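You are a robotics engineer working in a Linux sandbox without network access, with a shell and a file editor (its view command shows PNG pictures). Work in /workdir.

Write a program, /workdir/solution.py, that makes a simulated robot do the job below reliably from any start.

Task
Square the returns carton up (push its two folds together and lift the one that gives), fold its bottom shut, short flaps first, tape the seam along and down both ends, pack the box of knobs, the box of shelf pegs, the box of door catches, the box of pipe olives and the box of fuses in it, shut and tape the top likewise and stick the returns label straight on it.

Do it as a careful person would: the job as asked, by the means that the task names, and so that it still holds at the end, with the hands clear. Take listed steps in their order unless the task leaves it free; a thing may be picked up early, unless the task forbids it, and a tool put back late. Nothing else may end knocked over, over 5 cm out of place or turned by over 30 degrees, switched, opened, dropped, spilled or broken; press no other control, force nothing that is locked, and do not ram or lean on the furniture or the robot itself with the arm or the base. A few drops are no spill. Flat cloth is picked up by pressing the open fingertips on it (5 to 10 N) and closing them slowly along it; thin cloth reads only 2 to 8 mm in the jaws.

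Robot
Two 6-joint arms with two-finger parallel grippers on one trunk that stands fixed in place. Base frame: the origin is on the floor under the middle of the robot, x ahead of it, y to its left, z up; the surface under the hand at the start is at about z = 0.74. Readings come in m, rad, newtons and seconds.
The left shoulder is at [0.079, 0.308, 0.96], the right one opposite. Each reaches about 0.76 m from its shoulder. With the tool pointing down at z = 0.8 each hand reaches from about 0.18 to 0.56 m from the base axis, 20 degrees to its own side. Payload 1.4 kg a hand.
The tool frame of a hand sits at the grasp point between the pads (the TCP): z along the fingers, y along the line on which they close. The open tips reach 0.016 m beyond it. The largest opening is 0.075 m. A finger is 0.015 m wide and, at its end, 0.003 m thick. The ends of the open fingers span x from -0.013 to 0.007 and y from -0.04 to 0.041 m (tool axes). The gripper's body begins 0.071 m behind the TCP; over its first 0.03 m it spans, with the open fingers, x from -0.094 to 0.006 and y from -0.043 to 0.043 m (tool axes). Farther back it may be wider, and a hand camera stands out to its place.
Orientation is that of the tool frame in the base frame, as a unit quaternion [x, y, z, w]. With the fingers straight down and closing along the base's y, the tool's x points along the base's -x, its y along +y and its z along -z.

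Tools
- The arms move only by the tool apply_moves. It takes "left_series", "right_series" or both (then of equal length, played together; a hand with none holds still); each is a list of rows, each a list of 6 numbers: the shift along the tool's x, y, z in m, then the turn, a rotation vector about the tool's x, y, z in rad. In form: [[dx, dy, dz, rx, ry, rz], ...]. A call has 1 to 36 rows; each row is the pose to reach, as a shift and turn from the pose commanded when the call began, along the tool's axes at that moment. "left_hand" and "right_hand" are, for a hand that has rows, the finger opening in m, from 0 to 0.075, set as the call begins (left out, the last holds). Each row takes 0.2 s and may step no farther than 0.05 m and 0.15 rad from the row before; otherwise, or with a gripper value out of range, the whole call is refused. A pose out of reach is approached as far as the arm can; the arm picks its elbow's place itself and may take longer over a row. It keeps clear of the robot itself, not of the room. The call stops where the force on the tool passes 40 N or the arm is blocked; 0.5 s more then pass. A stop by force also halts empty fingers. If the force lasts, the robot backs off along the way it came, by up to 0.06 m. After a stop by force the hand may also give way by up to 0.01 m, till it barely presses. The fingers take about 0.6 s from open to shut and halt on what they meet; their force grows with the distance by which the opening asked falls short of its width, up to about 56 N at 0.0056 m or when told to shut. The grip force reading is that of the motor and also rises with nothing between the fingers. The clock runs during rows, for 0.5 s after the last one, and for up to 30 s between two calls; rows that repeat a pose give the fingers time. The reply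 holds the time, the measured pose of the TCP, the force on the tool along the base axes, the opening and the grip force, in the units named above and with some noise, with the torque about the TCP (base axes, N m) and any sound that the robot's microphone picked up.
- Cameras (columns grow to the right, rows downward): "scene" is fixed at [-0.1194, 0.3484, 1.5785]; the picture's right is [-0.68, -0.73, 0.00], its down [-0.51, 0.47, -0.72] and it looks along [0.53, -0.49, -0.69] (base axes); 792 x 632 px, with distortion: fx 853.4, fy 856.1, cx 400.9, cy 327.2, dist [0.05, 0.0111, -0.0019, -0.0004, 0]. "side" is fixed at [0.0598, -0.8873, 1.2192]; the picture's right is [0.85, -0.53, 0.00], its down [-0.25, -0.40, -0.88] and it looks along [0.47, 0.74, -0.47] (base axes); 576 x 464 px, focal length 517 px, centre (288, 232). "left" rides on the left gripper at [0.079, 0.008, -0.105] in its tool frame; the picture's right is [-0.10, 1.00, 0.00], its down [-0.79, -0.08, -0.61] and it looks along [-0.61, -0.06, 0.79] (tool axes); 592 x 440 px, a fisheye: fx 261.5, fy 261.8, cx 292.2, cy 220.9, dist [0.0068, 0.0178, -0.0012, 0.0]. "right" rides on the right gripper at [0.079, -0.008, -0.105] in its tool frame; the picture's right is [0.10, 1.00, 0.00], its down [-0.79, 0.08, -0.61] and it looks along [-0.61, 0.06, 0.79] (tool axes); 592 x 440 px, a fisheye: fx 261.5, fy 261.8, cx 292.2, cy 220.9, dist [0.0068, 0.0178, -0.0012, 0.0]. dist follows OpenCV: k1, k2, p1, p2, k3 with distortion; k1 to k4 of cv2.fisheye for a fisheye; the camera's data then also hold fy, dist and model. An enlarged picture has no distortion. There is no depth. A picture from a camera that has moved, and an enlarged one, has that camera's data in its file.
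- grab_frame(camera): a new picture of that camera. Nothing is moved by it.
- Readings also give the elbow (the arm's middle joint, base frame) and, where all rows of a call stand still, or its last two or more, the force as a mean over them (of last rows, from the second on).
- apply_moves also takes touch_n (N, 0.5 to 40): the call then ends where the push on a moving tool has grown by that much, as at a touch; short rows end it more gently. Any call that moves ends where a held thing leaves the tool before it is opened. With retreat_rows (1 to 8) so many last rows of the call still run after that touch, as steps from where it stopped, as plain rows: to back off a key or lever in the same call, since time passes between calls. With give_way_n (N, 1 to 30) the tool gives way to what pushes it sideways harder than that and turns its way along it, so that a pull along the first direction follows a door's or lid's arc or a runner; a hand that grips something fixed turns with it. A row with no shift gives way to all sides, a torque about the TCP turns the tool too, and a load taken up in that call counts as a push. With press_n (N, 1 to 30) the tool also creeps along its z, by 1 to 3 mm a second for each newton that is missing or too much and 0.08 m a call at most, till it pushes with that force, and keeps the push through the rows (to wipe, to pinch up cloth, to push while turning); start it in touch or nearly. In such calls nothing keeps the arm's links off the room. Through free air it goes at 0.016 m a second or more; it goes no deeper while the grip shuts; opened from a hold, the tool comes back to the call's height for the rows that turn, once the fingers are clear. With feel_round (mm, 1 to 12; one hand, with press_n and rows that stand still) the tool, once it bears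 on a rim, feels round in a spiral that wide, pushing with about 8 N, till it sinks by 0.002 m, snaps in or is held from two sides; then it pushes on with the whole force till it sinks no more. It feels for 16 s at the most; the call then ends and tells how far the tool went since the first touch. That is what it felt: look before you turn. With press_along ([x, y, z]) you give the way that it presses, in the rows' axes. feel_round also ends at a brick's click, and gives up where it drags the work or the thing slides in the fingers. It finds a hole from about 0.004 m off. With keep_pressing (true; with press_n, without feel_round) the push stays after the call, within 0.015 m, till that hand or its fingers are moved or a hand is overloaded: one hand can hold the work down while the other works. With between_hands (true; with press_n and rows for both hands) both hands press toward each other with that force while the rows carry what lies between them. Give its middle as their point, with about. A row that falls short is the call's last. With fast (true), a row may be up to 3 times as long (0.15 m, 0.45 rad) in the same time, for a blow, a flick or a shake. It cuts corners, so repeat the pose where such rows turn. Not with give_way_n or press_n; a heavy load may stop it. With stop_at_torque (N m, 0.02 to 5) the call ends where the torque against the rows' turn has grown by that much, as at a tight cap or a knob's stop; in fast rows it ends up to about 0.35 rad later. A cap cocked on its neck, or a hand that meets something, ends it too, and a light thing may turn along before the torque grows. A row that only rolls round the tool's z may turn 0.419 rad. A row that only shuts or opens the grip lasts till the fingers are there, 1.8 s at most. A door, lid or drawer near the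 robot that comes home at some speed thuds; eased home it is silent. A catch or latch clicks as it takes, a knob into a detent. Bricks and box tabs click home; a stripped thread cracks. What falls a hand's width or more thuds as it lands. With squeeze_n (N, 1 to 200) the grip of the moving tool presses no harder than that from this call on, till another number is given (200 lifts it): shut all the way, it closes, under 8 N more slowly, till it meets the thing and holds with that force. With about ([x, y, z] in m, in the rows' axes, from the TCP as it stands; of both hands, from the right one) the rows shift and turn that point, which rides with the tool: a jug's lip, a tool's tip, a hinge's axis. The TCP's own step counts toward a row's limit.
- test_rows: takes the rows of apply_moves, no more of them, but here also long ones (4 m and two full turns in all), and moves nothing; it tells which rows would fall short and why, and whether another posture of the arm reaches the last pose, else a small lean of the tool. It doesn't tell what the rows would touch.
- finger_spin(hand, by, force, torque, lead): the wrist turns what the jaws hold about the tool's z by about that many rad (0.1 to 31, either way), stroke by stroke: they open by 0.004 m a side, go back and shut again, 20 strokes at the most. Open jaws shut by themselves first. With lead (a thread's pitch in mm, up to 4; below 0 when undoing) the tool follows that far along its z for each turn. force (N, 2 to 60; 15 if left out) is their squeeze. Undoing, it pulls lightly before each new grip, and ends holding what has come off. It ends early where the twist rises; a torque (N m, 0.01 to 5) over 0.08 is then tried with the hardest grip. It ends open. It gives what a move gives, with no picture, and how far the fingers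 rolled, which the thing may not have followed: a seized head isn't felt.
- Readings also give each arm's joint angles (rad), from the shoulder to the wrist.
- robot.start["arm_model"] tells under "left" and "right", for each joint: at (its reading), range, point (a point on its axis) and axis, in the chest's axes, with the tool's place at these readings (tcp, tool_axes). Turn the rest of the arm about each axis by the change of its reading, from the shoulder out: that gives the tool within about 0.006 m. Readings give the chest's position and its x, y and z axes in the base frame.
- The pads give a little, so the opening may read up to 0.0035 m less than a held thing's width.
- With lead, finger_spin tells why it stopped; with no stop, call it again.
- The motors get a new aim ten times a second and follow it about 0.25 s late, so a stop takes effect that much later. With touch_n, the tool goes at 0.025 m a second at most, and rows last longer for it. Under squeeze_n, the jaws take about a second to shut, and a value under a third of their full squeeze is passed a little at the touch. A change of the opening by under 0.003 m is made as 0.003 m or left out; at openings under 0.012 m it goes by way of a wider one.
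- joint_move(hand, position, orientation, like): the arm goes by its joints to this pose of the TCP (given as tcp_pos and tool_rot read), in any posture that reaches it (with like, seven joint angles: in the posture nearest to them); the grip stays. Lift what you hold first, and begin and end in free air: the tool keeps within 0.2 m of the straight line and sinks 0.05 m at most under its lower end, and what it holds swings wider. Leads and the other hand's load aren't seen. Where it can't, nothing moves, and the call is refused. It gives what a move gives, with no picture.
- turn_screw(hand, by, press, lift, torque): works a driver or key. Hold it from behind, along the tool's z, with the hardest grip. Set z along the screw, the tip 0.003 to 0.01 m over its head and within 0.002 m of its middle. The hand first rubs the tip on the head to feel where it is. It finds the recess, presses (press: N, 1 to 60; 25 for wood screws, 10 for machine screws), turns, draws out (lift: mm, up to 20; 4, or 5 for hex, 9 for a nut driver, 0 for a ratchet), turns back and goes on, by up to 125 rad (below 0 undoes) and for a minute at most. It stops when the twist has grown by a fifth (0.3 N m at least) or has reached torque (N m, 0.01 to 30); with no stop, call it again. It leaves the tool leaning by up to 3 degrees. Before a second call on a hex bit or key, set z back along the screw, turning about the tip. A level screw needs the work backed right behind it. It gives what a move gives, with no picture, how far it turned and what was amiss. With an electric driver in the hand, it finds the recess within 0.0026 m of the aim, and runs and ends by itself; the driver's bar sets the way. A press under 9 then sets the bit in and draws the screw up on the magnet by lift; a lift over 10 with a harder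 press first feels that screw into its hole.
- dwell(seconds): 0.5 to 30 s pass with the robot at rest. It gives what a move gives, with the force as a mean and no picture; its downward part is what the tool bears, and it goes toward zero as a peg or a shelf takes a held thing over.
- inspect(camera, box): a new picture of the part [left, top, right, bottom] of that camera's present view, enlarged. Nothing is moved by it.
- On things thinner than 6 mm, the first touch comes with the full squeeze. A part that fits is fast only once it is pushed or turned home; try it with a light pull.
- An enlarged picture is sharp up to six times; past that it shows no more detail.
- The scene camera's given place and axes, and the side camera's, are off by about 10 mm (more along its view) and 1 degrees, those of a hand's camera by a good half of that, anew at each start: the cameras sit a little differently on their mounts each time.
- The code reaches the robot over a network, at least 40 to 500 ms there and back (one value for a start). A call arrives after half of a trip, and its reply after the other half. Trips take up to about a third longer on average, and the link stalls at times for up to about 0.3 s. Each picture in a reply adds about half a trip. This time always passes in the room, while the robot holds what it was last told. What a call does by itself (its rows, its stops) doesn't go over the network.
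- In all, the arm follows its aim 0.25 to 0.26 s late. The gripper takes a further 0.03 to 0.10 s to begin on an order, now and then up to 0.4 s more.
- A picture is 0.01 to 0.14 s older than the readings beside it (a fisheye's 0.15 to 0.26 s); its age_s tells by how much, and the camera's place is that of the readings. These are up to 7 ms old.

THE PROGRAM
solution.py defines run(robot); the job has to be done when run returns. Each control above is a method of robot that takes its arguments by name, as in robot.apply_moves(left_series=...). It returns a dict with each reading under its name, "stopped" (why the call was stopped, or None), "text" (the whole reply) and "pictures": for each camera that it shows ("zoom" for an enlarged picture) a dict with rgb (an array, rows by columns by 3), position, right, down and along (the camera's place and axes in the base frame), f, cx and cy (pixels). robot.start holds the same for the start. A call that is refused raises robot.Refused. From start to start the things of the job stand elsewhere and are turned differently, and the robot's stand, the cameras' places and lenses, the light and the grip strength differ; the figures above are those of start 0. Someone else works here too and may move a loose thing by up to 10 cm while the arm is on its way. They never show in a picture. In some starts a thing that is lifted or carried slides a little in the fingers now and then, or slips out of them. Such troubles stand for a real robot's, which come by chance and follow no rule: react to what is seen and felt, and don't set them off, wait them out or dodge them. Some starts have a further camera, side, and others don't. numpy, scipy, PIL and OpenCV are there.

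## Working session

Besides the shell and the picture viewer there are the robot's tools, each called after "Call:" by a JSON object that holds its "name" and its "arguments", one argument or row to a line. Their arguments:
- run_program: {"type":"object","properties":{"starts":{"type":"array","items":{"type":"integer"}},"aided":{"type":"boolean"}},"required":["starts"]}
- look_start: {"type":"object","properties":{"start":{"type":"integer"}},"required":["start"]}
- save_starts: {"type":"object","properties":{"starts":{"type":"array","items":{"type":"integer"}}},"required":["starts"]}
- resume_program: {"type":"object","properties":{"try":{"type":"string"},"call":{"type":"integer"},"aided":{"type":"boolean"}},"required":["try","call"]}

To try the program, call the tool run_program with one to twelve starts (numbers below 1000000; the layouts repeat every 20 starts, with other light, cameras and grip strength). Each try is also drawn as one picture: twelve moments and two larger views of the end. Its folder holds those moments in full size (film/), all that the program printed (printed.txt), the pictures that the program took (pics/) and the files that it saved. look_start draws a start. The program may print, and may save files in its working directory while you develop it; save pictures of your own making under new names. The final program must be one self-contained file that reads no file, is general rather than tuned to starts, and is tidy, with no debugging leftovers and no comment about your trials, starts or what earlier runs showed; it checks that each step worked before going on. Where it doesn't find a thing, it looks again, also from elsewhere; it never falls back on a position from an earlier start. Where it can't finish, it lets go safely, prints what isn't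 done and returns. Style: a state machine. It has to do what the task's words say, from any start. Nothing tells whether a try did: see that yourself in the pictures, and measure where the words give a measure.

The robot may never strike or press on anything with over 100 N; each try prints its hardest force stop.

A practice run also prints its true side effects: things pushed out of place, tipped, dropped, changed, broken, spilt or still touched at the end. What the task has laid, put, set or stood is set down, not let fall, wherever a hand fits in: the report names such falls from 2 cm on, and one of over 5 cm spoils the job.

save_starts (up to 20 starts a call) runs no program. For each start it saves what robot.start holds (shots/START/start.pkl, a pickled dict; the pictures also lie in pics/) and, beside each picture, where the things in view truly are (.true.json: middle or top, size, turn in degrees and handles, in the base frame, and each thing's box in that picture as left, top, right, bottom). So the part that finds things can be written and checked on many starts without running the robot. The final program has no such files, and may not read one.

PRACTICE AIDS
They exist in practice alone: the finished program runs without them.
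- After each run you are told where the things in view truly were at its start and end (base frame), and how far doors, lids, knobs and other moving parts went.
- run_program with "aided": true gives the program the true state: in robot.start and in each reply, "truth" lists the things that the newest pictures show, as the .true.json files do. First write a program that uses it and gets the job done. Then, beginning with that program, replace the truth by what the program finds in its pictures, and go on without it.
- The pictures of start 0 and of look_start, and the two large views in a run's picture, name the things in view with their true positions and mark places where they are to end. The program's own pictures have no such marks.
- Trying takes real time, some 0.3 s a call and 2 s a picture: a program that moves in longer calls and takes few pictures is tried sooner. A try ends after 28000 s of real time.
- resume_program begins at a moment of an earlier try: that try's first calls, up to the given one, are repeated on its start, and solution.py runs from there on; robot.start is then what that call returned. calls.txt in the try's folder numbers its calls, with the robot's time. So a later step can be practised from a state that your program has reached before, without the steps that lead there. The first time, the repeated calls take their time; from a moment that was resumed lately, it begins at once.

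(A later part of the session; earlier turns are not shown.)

```bash
cd /workdir && wc -l src/*.py && ls runs | tail -30
```

```text
   316 src/a_geom.py
   115 src/b_room.py
   316 src/c_motion.py
   276 src/d_things.py
   260 src/e_sight.py
   210 src/f_eyes.py
   346 src/g_bench.py
   128 src/h_survey.py
   275 src/i_boxes.py
   545 src/j_carton.py
   410 src/k_tape.py
   121 src/l_label.py
   146 src/m_job.py
    84 src/z_dev.py
  3548 total
077_start300
077_start301
077_start302
077_start303
077_start304
077_start305
077_start326
077_start327
077_start328
077_start329
077_start330
077_start331
078_start268
079_start268
080_start268
081_start316
081_start317
081_start318
081_start319
081_start322
081_start332
081_start333
081_start334
081_start335
081_start346
081_start351
081_start368
082_start333
083_start333
084_start333
```

```bash
cd /workdir && grep -n "def " src/j_carton.py && sed -n '/def turn_over/,/^    def [a-z_]*(self/p' src/j_carton.py
```

```text
13:def open_carton(site):
18:def hull(T):
23:def fold_fingers(carton, angle, shift, left_lean, left_out, right_out, place, force=0.0, steep=None, off=0.0):
32:    def leaning(lean, out):
47:def flap_pinch(slant, face, place, back=0.0):
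53:def flap_pinches(side, slants):
60:def apart(carton, side):
67:def flap_tips(carton, side, angles):
72:def wall_finger(hand, R, half, lines, force=0.0, off=0.0):
79:    def choose_site(self, ideal, behind):
94:    def keep_out(self):
103:    def plan_squaring(self):
132:    def open_out(self):
137:        def fingers(angle, force=0.0, moved=0.0, hands=HANDS, **more):
141:        def follow(angles, moved=0.0):
148:        def span():
189:    def lying_tube(self, wall, corner):
193:    def shapes(self):
201:    def square(self):
209:    def tipping(self, tilt, low, high):
217:    def standing(self, grip, tilt, low, high):
223:    def plan_standing(self):
237:    def stand(self):
243:        def poses(*tilts):
267:    def on_end(self):
270:    def pinch(self, hand):
275:    def plan_pinch(self, side, cartons):
292:    def take_flap(self, hand, side, grip, later, sweep=()):
294:        def pinching():
302:    def set_at(self, site):
306:    def draw_to(self, goal):
308:        def on_way(share):
322:    def overhang(self, carton):
325:    def draw_off(self, name):
334:    def centre(self):
344:    def bend(self, side, angles):
363:    def plan_push(self, sides, angles):
384:    def push_pair(self, pair, most, rest):
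391:        def fingers(angles, forces=(0.0, 0.0)):
396:        def reached():
423:    def least(self, pair):
426:    def straighten(self):
433:    def fold_short(self):
445:    def fold_long(self):
456:    def plan_clasp(self, lines, half=END):
476:    def clasp(self, fingers, line):
496:    def carry(self, fingers, lines, force=CLASP, off=0.0, speed=0.05, hold=0):
499:    def unclasp(self, fingers, line, carton):
505:    def slide(self, goal):
515:    def turn_over(self):
519:        def lifting():
544:    def hanging(self):  # DEV
    def turn_over(self):
        """Lifts the carton between two fingertips that lie toward its open end, so that it swings round,
        carries it to the site and rolls it down onto its taped bottom. While it stands on its flaps,
        the fingertips lie a little to one side, so that it tips."""
        def lifting():
            start = self.carton.T @ pivot
            height = origin(start)[2]
            return level(start, height) @ pose(vec(0, way * vec(0, 0.015, 0.035, 0.05), vec(0, 0.37, 0.66, 1) * (TABLE + radius + 0.026 - height)))

        way = -1 if axis(self.carton.T, 2) @ axis(self.top_site, 1) > 0.5 else 1
        aside, up = 0.024 * (axis(self.carton.T, 2)[2] < -0.5), 0.04
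        pivot, edge = pose((0, way * aside, up)), WIDTH / 2 + BOARD / 2
        radius, last = math.hypot(edge + aside, LID + up), math.atan2(edge + aside, LID + up)
        arc, radii = last * vec(-0.2, 0, 0.25, 0.5, 0.75, 1), radius + vec(0.024, 0.01, -0.003, -0.006, -0.006, -0.005)
        for farther in (0.015, 0, 0.03):
            down = self.top_site @ pose(vec(0, way * (radii * np.sin(arc) - edge) + farther * (way > 0), radii * np.cos(arc)))
            down = chained(down, self.top_site @ pose((0, way * aside, LID + up - 0.004)))
            score, fingers = self.plan_clasp(chained(lifting()[[0, -1]], down[[0, 3, -2, -1]]))
            if score > 0.003:
                break
        best(np.array([score]), "turn the carton over")
        self.clasp(fingers, pivot)
        self.carry(fingers, lifting()[1:], speed=0.04, hold=4)
        self.hanging()  # DEV
        self.carry(fingers, between(lifting()[-1], down[0], vec(0.5, 1)), speed=0.06)
        self.hanging()  # DEV
        self.carry(fingers, down[1:], speed=0.045)
        self.unclasp(fingers, down[-1], self.carton.placed(self.top_site).grounded())

    def hanging(self):  # DEV
```

```bash
cd /workdir && sed -n 456,514p src/j_carton.py && ls runs/084_start333/pics | tail -32 | head -40
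```

```text
    def plan_clasp(self, lines, half=END):
        """How well two fingertips can press on opposite walls of the carton along some lines, and a function that
        gives each hand's poses and push for that. A tip is to touch with one corner only: an edge creeps as the wall turns."""
        R = aimed(*choices(rad(np.arange(-180, 180, 15)), rad(np.arange(20, 81, 10)), rad(np.arange(-180, 180, 30))))
        chosen, scores = {}, []
        for hand, arm in self.arms.items():
            room, strain = self.rate(hand, wall_finger(hand, R, half, lines[[0, -1]], off=0.03)[0], but=["carton"]), 0.7
            for line in lines[:, None]:
                poses, push = wall_finger(hand, R, half, line, CLASP)
                wrench, walls = np.hstack([push, 0 * push]), [block(line[0], 2 * half - BOARD, 0.3, 0.3)]
                room = np.minimum(room, self.rate(hand, poses, but=["carton"], touched=walls, wrench=wrench))
                strain = np.maximum(strain, arm.strain(poses, arm.bearing(poses, wrench)[1])[:, 0])
            x, y, z = np.abs(axis(lines[0], 0) @ R[:, 0]).T
            score = np.minimum(room, 0.012) + 0.01 * z + 0.03 * np.minimum(np.minimum(x, y), 0.3) - 0.02 * strain + self.whim(len(R))
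            k = int(np.argmax(np.where(room > 0, score, -1)))
            chosen[hand] = R[k, 0]
            scores.append(room[k])
            note("  clasp", hand, room[k].round(3), strain[k].round(2), R[k, 0, :, 2].round(2), x[k].round(2), y[k].round(2))  # DEV
        return min(scores), lambda hand, *how: wall_finger(hand, chosen[hand], half, *how)

    def clasp(self, fingers, line):
        """Presses a fingertip on either side of the carton, where a line in its frame comes out.
        If one of them slides off its spot under the load, it is set on again with a lead."""
        self.travel({hand: fingers(hand, self.carton.T @ line, 0, 0.03)[0] for hand in HANDS}, dict.fromkeys(HANDS, 0))
        self.confirm_carton()
        line = self.carton.T @ line
        self.carry(fingers, line, 0, 0.01, speed=0.1)
        self.settle(*HANDS)
        for last in (False, False, True):
            self.carry(fingers, line, 0)
            self.carry(fingers, line)
            misses = [along(line, (0, 1, 1) * along(inv(line), at(arm.now, TIP) - at(arm.goal, TIP))) for arm in self.arms.values()]
            note("  clasp misses", (1000 * np.array(misses)).round(1).tolist())  # DEV
            if last or np.max(np.abs(misses) * (0.6, 0.6, 1)) < 0.004:
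                return
            self.carry(fingers, line, 0, 0.008, speed=0.08)
            for arm, miss in zip(self.arms.values(), misses):
                arm.trim = arm.trim - arm.linkage.step(arm.meant, np.append(np.clip(miss, -0.008, 0.008), NOWHERE))
            self.carry(fingers, line, 0, 0.006)

    def carry(self, fingers, lines, force=CLASP, off=0.0, speed=0.05, hold=0):
        self.move({hand: Path(*fingers(hand, lines.reshape(-1, 4, 4), force, off)) for hand in HANDS}, speed, hold=hold)

    def unclasp(self, fingers, line, carton):
        self.eyes.expect(carton, carton_doubt(0.012, 0.06, 0.01, dict.fromkeys(range(4), 0.07)))
        self.carry(fingers, line, 0, 0.03, speed=0.06)
        self.stand_back()
        self.watch()

    def slide(self, goal):
        """Slides the shut carton over the table, held by its ends or by its long walls."""
        way = between(self.carton.T, goal.T, np.linspace(0, 1, 7))
        plans = [(*self.plan_clasp(way[::3] @ line, half), line)
                 for line, half in ((pose(), END), (pose(R=rot(Z, -SHUT)), WIDTH / 2 + BOARD))]
        _, fingers, line = plans[best(np.array([plan[0] for plan in plans]), "slide the carton into place")]
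        self.clasp(fingers, line)
        self.carry(fingers, way @ line, hold=2)
        self.unclasp(fingers, goal.T @ line, goal)

506_side.json
506_side.png
508_left.json
508_left.png
509_right.json
509_right.png
510_side.json
510_side.png
512_left.json
512_left.png
513_right.json
513_right.png
514_side.json
514_side.png
516_left.json
516_left.png
517_right.json
517_right.png
518_side.json
518_side.png
520_left.json
520_left.png
521_right.json
521_right.png
522_side.json
522_side.png
524_left.json
524_left.png
525_right.json
525_right.png
526_side.json
526_side.png
```

```bash
cd /workdir && cat tmp/v2.py | head -30; grep -n "hanging\|clasp\|TURN" runs/081_start333/trace.txt | head -20
```

```text
"""tile pictures by call number: run start cols w calls..."""
import cv2,sys,glob,os,numpy as np
d=glob.glob(f'/workdir/runs/{sys.argv[1]}*_start{sys.argv[2]}')[0]
cols=int(sys.argv[3]);w=int(sys.argv[4])
calls=[int(l.split()[0]) for l in open(d+'/calls.txt') if 'grab_frame' in l or 'inspect' in l]
fs=sorted(glob.glob(d+'/pics/*.png'),key=lambda f:int(os.path.basename(f).split('_')[0]))[-len(calls):]
ims=[]
for n in sys.argv[5:]:
    if n.startswith('f'): f=sorted(glob.glob(d+'/film/*.png'))[int(n[1:])]
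    else: f=fs[calls.index(int(n))]
    im=cv2.imread(f);im=cv2.resize(im,(w,int(w*0.75)),interpolation=cv2.INTER_AREA)
    cv2.putText(im,n+' '+f.split('/')[-1][:-4],(4,16),0,0.55,(0,255,255),2);ims.append(im)
ims+=[0*ims[0]]*(-len(ims)%cols)
cv2.imwrite('/workdir/tmp/a.png',np.vstack([np.hstack(ims[i:i+cols]) for i in range(0,len(ims),cols)]))
365:=== TURN call 421 t=666.8 real 836
366:  clasp left 0.017 0.7 [ 0.43 -0.75 -0.5 ] 0.31 0.44
367:  clasp right 0.011 0.7 [ 0.24  0.91 -0.34] 0.27 0.82
377:  clasp misses [[-1.8, -1.7, -5.3], [0.6, 0.6, -0.5]]
382:  clasp misses [[0.5, 0.4, -1.7], [-0.1, -0.1, -0.5]]
387:!!! TROUBLE TURN stopped in row 8 (left hand): the arm was blocked (hand on something outside)
391:=== TURN call 448 t=718.4 real 900
396:=== TURN call 456 t=722.2 real 913
```

```bash
cd /workdir && ./py - <<'E'
import cv2,numpy as np
fs=[512,513,514,516,517,518,520,521,522]
import glob
ims=[]
for n in fs:
    f=glob.glob(f'runs/084_start333/pics/{n}_*.png')[0]
    im=cv2.resize(cv2.imread(f),(520,390),interpolation=cv2.INTER_AREA)
    cv2.putText(im,f.split('/')[-1],(4,16),0,0.55,(0,255,255),2);ims.append(im)
cv2.imwrite('tmp/a.png',np.vstack([np.hstack(ims[i:i+3]) for i in range(0,9,3)]))
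E
sed -n 365,420p runs/081_start333/trace.txt | cut -c1-220
```

```text
=== TURN call 421 t=666.8 real 836
  clasp left 0.017 0.7 [ 0.43 -0.75 -0.5 ] 0.31 0.44
  clasp right 0.011 0.7 [ 0.24  0.91 -0.34] 0.27 0.82
  plan turn the carton over: 0.0108 (1 of 1)
    [423] t=673.5 l p=[326,16,878] e=[0,0,0] a=0 F=[0,0,2] w=0 r p=[466,-342,926] e=[0,0,0] a=0 F=[-3,3,1] w=0
    [425] t=677.0 l p=[295,-34,844] e=[-1,1,-1] a=0 F=[0,-1,0] w=0 r p=[507,-284,843] e=[0,0,1] a=0 F=[0,1,-2] w=0
  see watch [429] sc+si+le+ri share 0.94 m 0.94 n 506 0.91/1.00/0.86/0.98 p [ 0.425 -0.141  0.876] wall [ 0.489 -0.082  0.876] yaw -47.0 up -1.00 corner 90 flaps [0, 2, 0, 0] TRUE [0.363, -0.199, 0.876] yaw -47.0 tilt 90
  see rival [429] sc+si+le+ri share 0.81 m 0.81 n 593 0.76/0.84/0.69/0.94 p [ 0.425 -0.141  0.792] wall [ 0.362 -0.2    0.792] yaw -47.2 up 1.00 corner 90 flaps [0, 1, 1, 1] TRUE [0.363, -0.199, 0.876] yaw -47.0 tilt 90 
    [430] t=681.6 l p=[310,-47,842] e=[1,1,-2] a=0 F=[-2,2,0] w=0 r p=[492,-268,838] e=[-2,1,-4] a=1 F=[1,-1,0] w=0
    [431] t=683.0 l p=[309,-49,842] e=[-1,0,-2] a=0 F=[0,1,-1] w=0 r p=[493,-268,844] e=[-1,1,2] a=0 F=[0,0,0] w=0
    [432] t=684.4 l p=[314,-54,842] e=[-3,2,-2] a=1 F=[-2,2,0] w=0 r p=[489,-265,843] e=[2,-3,1] a=1 F=[3,-2,-1] w=0
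    [433] t=687.0 l p=[312,-55,839] e=[-5,1,-5] a=1 F=[-7,8,0] w=0 r p=[490,-264,842] e=[3,-2,0] a=2 F=[6,-6,-1] w=0
  clasp misses [[-1.8, -1.7, -5.3], [0.6, 0.6, -0.5]]
    [434] t=689.0 l p=[308,-50,842] e=[-3,0,-2] a=1 F=[0,-1,-1] w=0 r p=[492,-267,847] e=[-1,0,5] a=1 F=[-2,0,0] w=0
    [435] t=690.1 l p=[309,-49,844] e=[-3,3,0] a=1 F=[0,-1,0] w=0 r p=[490,-267,844] e=[-2,-1,2] a=0 F=[1,-1,0] w=0
    [436] t=691.3 l p=[313,-52,846] e=[-3,4,2] a=1 F=[-2,2,0] w=0 r p=[488,-264,844] e=[1,-2,1] a=1 F=[2,-2,-2] w=0
    [437] t=693.7 l p=[313,-51,843] e=[-3,5,-1] a=1 F=[-7,7,1] w=0 r p=[488,-264,842] e=[1,-2,0] a=2 F=[6,-6,-1] w=0
  clasp misses [[0.5, 0.4, -1.7], [-0.1, -0.1, -0.5]]
    [438] t=698.1 l p=[374,-39,973] e=[21,-17,55] a=11 F=[1,-1,-1] w=0 r p=[493,-199,922] e=[-30,28,6] a=10 F=[1,0,-1] w=0
    [440] t=702.2 l p=[317,-131,973] e=[19,-22,59] a=12 F=[-1,2,0] w=0 r p=[430,-306,924] e=[-22,23,13] a=10 F=[-2,2,-1] w=0
    [442] t=708.5 l p=[428,-68,934] e=[32,-36,97] a=19 F=[0,0,5] w=0 r p=[516,-217,841] e=[-35,34,7] a=12 F=[2,0,0] w=0
    [443] t=711.7 l p=[423,-32,940] e=[45,-24,104] a=21 F=[-1,1,0] w=0 r p=[568,-273,844] e=[0,2,10] a=1 F=[0,0,0] w=0 | stopped: stopped in row 8 (left hand): the arm was blocked (hand on something outside); the command
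!!! TROUBLE TURN stopped in row 8 (left hand): the arm was blocked (hand on something outside)
    [446] t=715.2 l p=[420,-30,933] e=[0,0,0] a=0 F=[0,0,-1] w=0 r p=[569,-274,844] e=[0,-1,0] a=0 F=[2,-1,0] w=0
    [447] t=716.8 l p=[420,-30,933] e=[0,0,0] a=0 F=[0,0,1] w=0
    [448] t=718.4 l p=[401,0,978] e=[2,-2,-1] a=0 F=[1,-2,0] w=0
=== TURN call 448 t=718.4 real 900
    [450] t=722.2 l p=[357,24,955] e=[0,2,-2] a=0 F=[-1,0,-2] w=0 r p=[389,-266,1019] e=[-3,0,-2] a=1 F=[2,-2,2] w=0
  see watch [454] sc+si+le+ri share 0.37 m 0.37 n 750 0.42/0.28/0.40/0.36 p [ 0.444 -0.163  0.794] wall [ 0.377 -0.219  0.794] yaw -51.3 up 1.00 corner 91 flaps [1, -1, 4, 5] TRUE [0.413, -0.049, 0.792] yaw -26.0 tilt 90
  see seek [456] sc+si+le+ri share 0.96 m 0.96 n 535 0.99/0.94/0.99/0.93 p [ 0.373 -0.129  0.792] wall [ 0.336 -0.207  0.792] yaw -25.6 up 1.00 corner 90 flaps [1, -2, 3, 0] TRUE [0.413, -0.049, 0.792] yaw -26.0 tilt 90 
  see rival [456] sc+si+le+ri share 0.89 m 0.89 n 481 0.96/0.86/0.83/0.94 p [ 0.373 -0.127  0.878] wall [ 0.411 -0.049  0.878] yaw -25.1 up -1.00 corner 90 flaps [-1, -3, 1, -1] TRUE [0.413, -0.049, 0.792] yaw -26.0 tilt
=== TURN call 456 t=722.2 real 913
=== PACK call 456 t=722.2 real 913
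  pinch 1 right 0.0203 [0.    0.    0.074] [-0.34  0.   -0.94]
  pinch 3 right 0.021 [0.    0.    0.074] [ 0.  0. -1.]
  plan draw the carton into place: 0.0210 (2 of 2)
    [458] t=730.3 r p=[335,-206,962] e=[0,2,1] a=0 F=[1,1,2] w=50
  see watch [462] sc+si+le+ri share 0.96 m 0.96 n 734 0.94/1.00/1.00/0.90 p [ 0.373 -0.129  0.791] wall [ 0.336 -0.208  0.792] yaw -25.5 up 1.00 corner 90 flaps [1, -1, 4, -1] TRUE [0.413, -0.049, 0.792] yaw -26.0 tilt 9
    [463] t=735.0 r p=[334,-207,919] e=[-1,2,3] a=0 F=[0,0,1] w=50
    [464] t=738.2 r p=[334,-207,917] e=[-2,1,0] a=0 F=[0,1,0] w=3/53
    [465] t=741.6 r p=[388,-209,917] e=[-3,0,1] a=1 F=[-2,0,-2] w=3/53
    [466] t=743.5 r p=[389,-210,958] e=[-2,0,-3] a=0 F=[0,0,0] w=50
  see watch [470] sc+si+le+ri share 0.94 m 0.94 n 761 0.95/0.98/0.87/0.93 p [ 0.458 -0.156  0.791] wall [ 0.391 -0.211  0.791] yaw -51.4 up 1.00 corner 90 flaps [1, -1, 5, -1] TRUE [0.528, -0.1, 0.792] yaw -51.0 tilt 90 
  packing knobs 0.1031 (12, np.float64(0.0029456428772805174))
    [472] t=750.1 l p=[278,74,973] e=[-1,2,2] a=0 F=[1,0,1] w=0
    [474] t=754.8 r p=[378,160,845] e=[-6,5,1] a=1 q=0.51/0.50 F=[-4,-4,-1] w=71
  see confirm knobs [477] sc+si+ri share 1.00 m 1.05 n 88 1.00/1.00 p [0.38  0.165 0.759] yaw 124.2 TRUE [0.373, 0.157, 0.758] -56.0 0
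    [478] t=758.5 r p=[379,162,802] e=[-4,0,-12] a=1 q=0.58/0.57 F=[3,3,0] w=71
    [479] t=759.9 r p=[385,164,823] e=[2,2,9] a=1 q=0.55/0.55 F=[-4,-4,0] w=71
    [480] t=761.3 r p=[382,160,809] e=[-1,-2,-4] a=1 q=0.56/0.57 F=[0,0,0] w=71
    [481] t=762.7 r p=[384,163,815] e=[2,1,2] a=0 q=0.55/0.55 F=[-1,-2,-1] w=71
    [482] t=764.2 r p=[382,166,775] e=[2,0,1] a=0 q=0.64/0.66 F=[0,0,2] w=71
    [483] t=765.6 r p=[376,165,770] e=[-4,0,-3] a=1 q=0.64/0.66 F=[-4,-4,1] w=71
    [484] t=767.0 r p=[379,166,769] e=[-1,0,-4] a=0 q=0.64/0.66 F=[2,3,1] w=71
    [485] t=768.5 r p=[378,163,771] e=[-2,-2,-3] a=1 q=0.65/0.67 F=[3,3,0] w=71
    [486] t=771.9 r p=[378,164,778] e=[-2,-1,5] a=0 q=0.66/0.67 F=[2,3,-1] w=44/13
```

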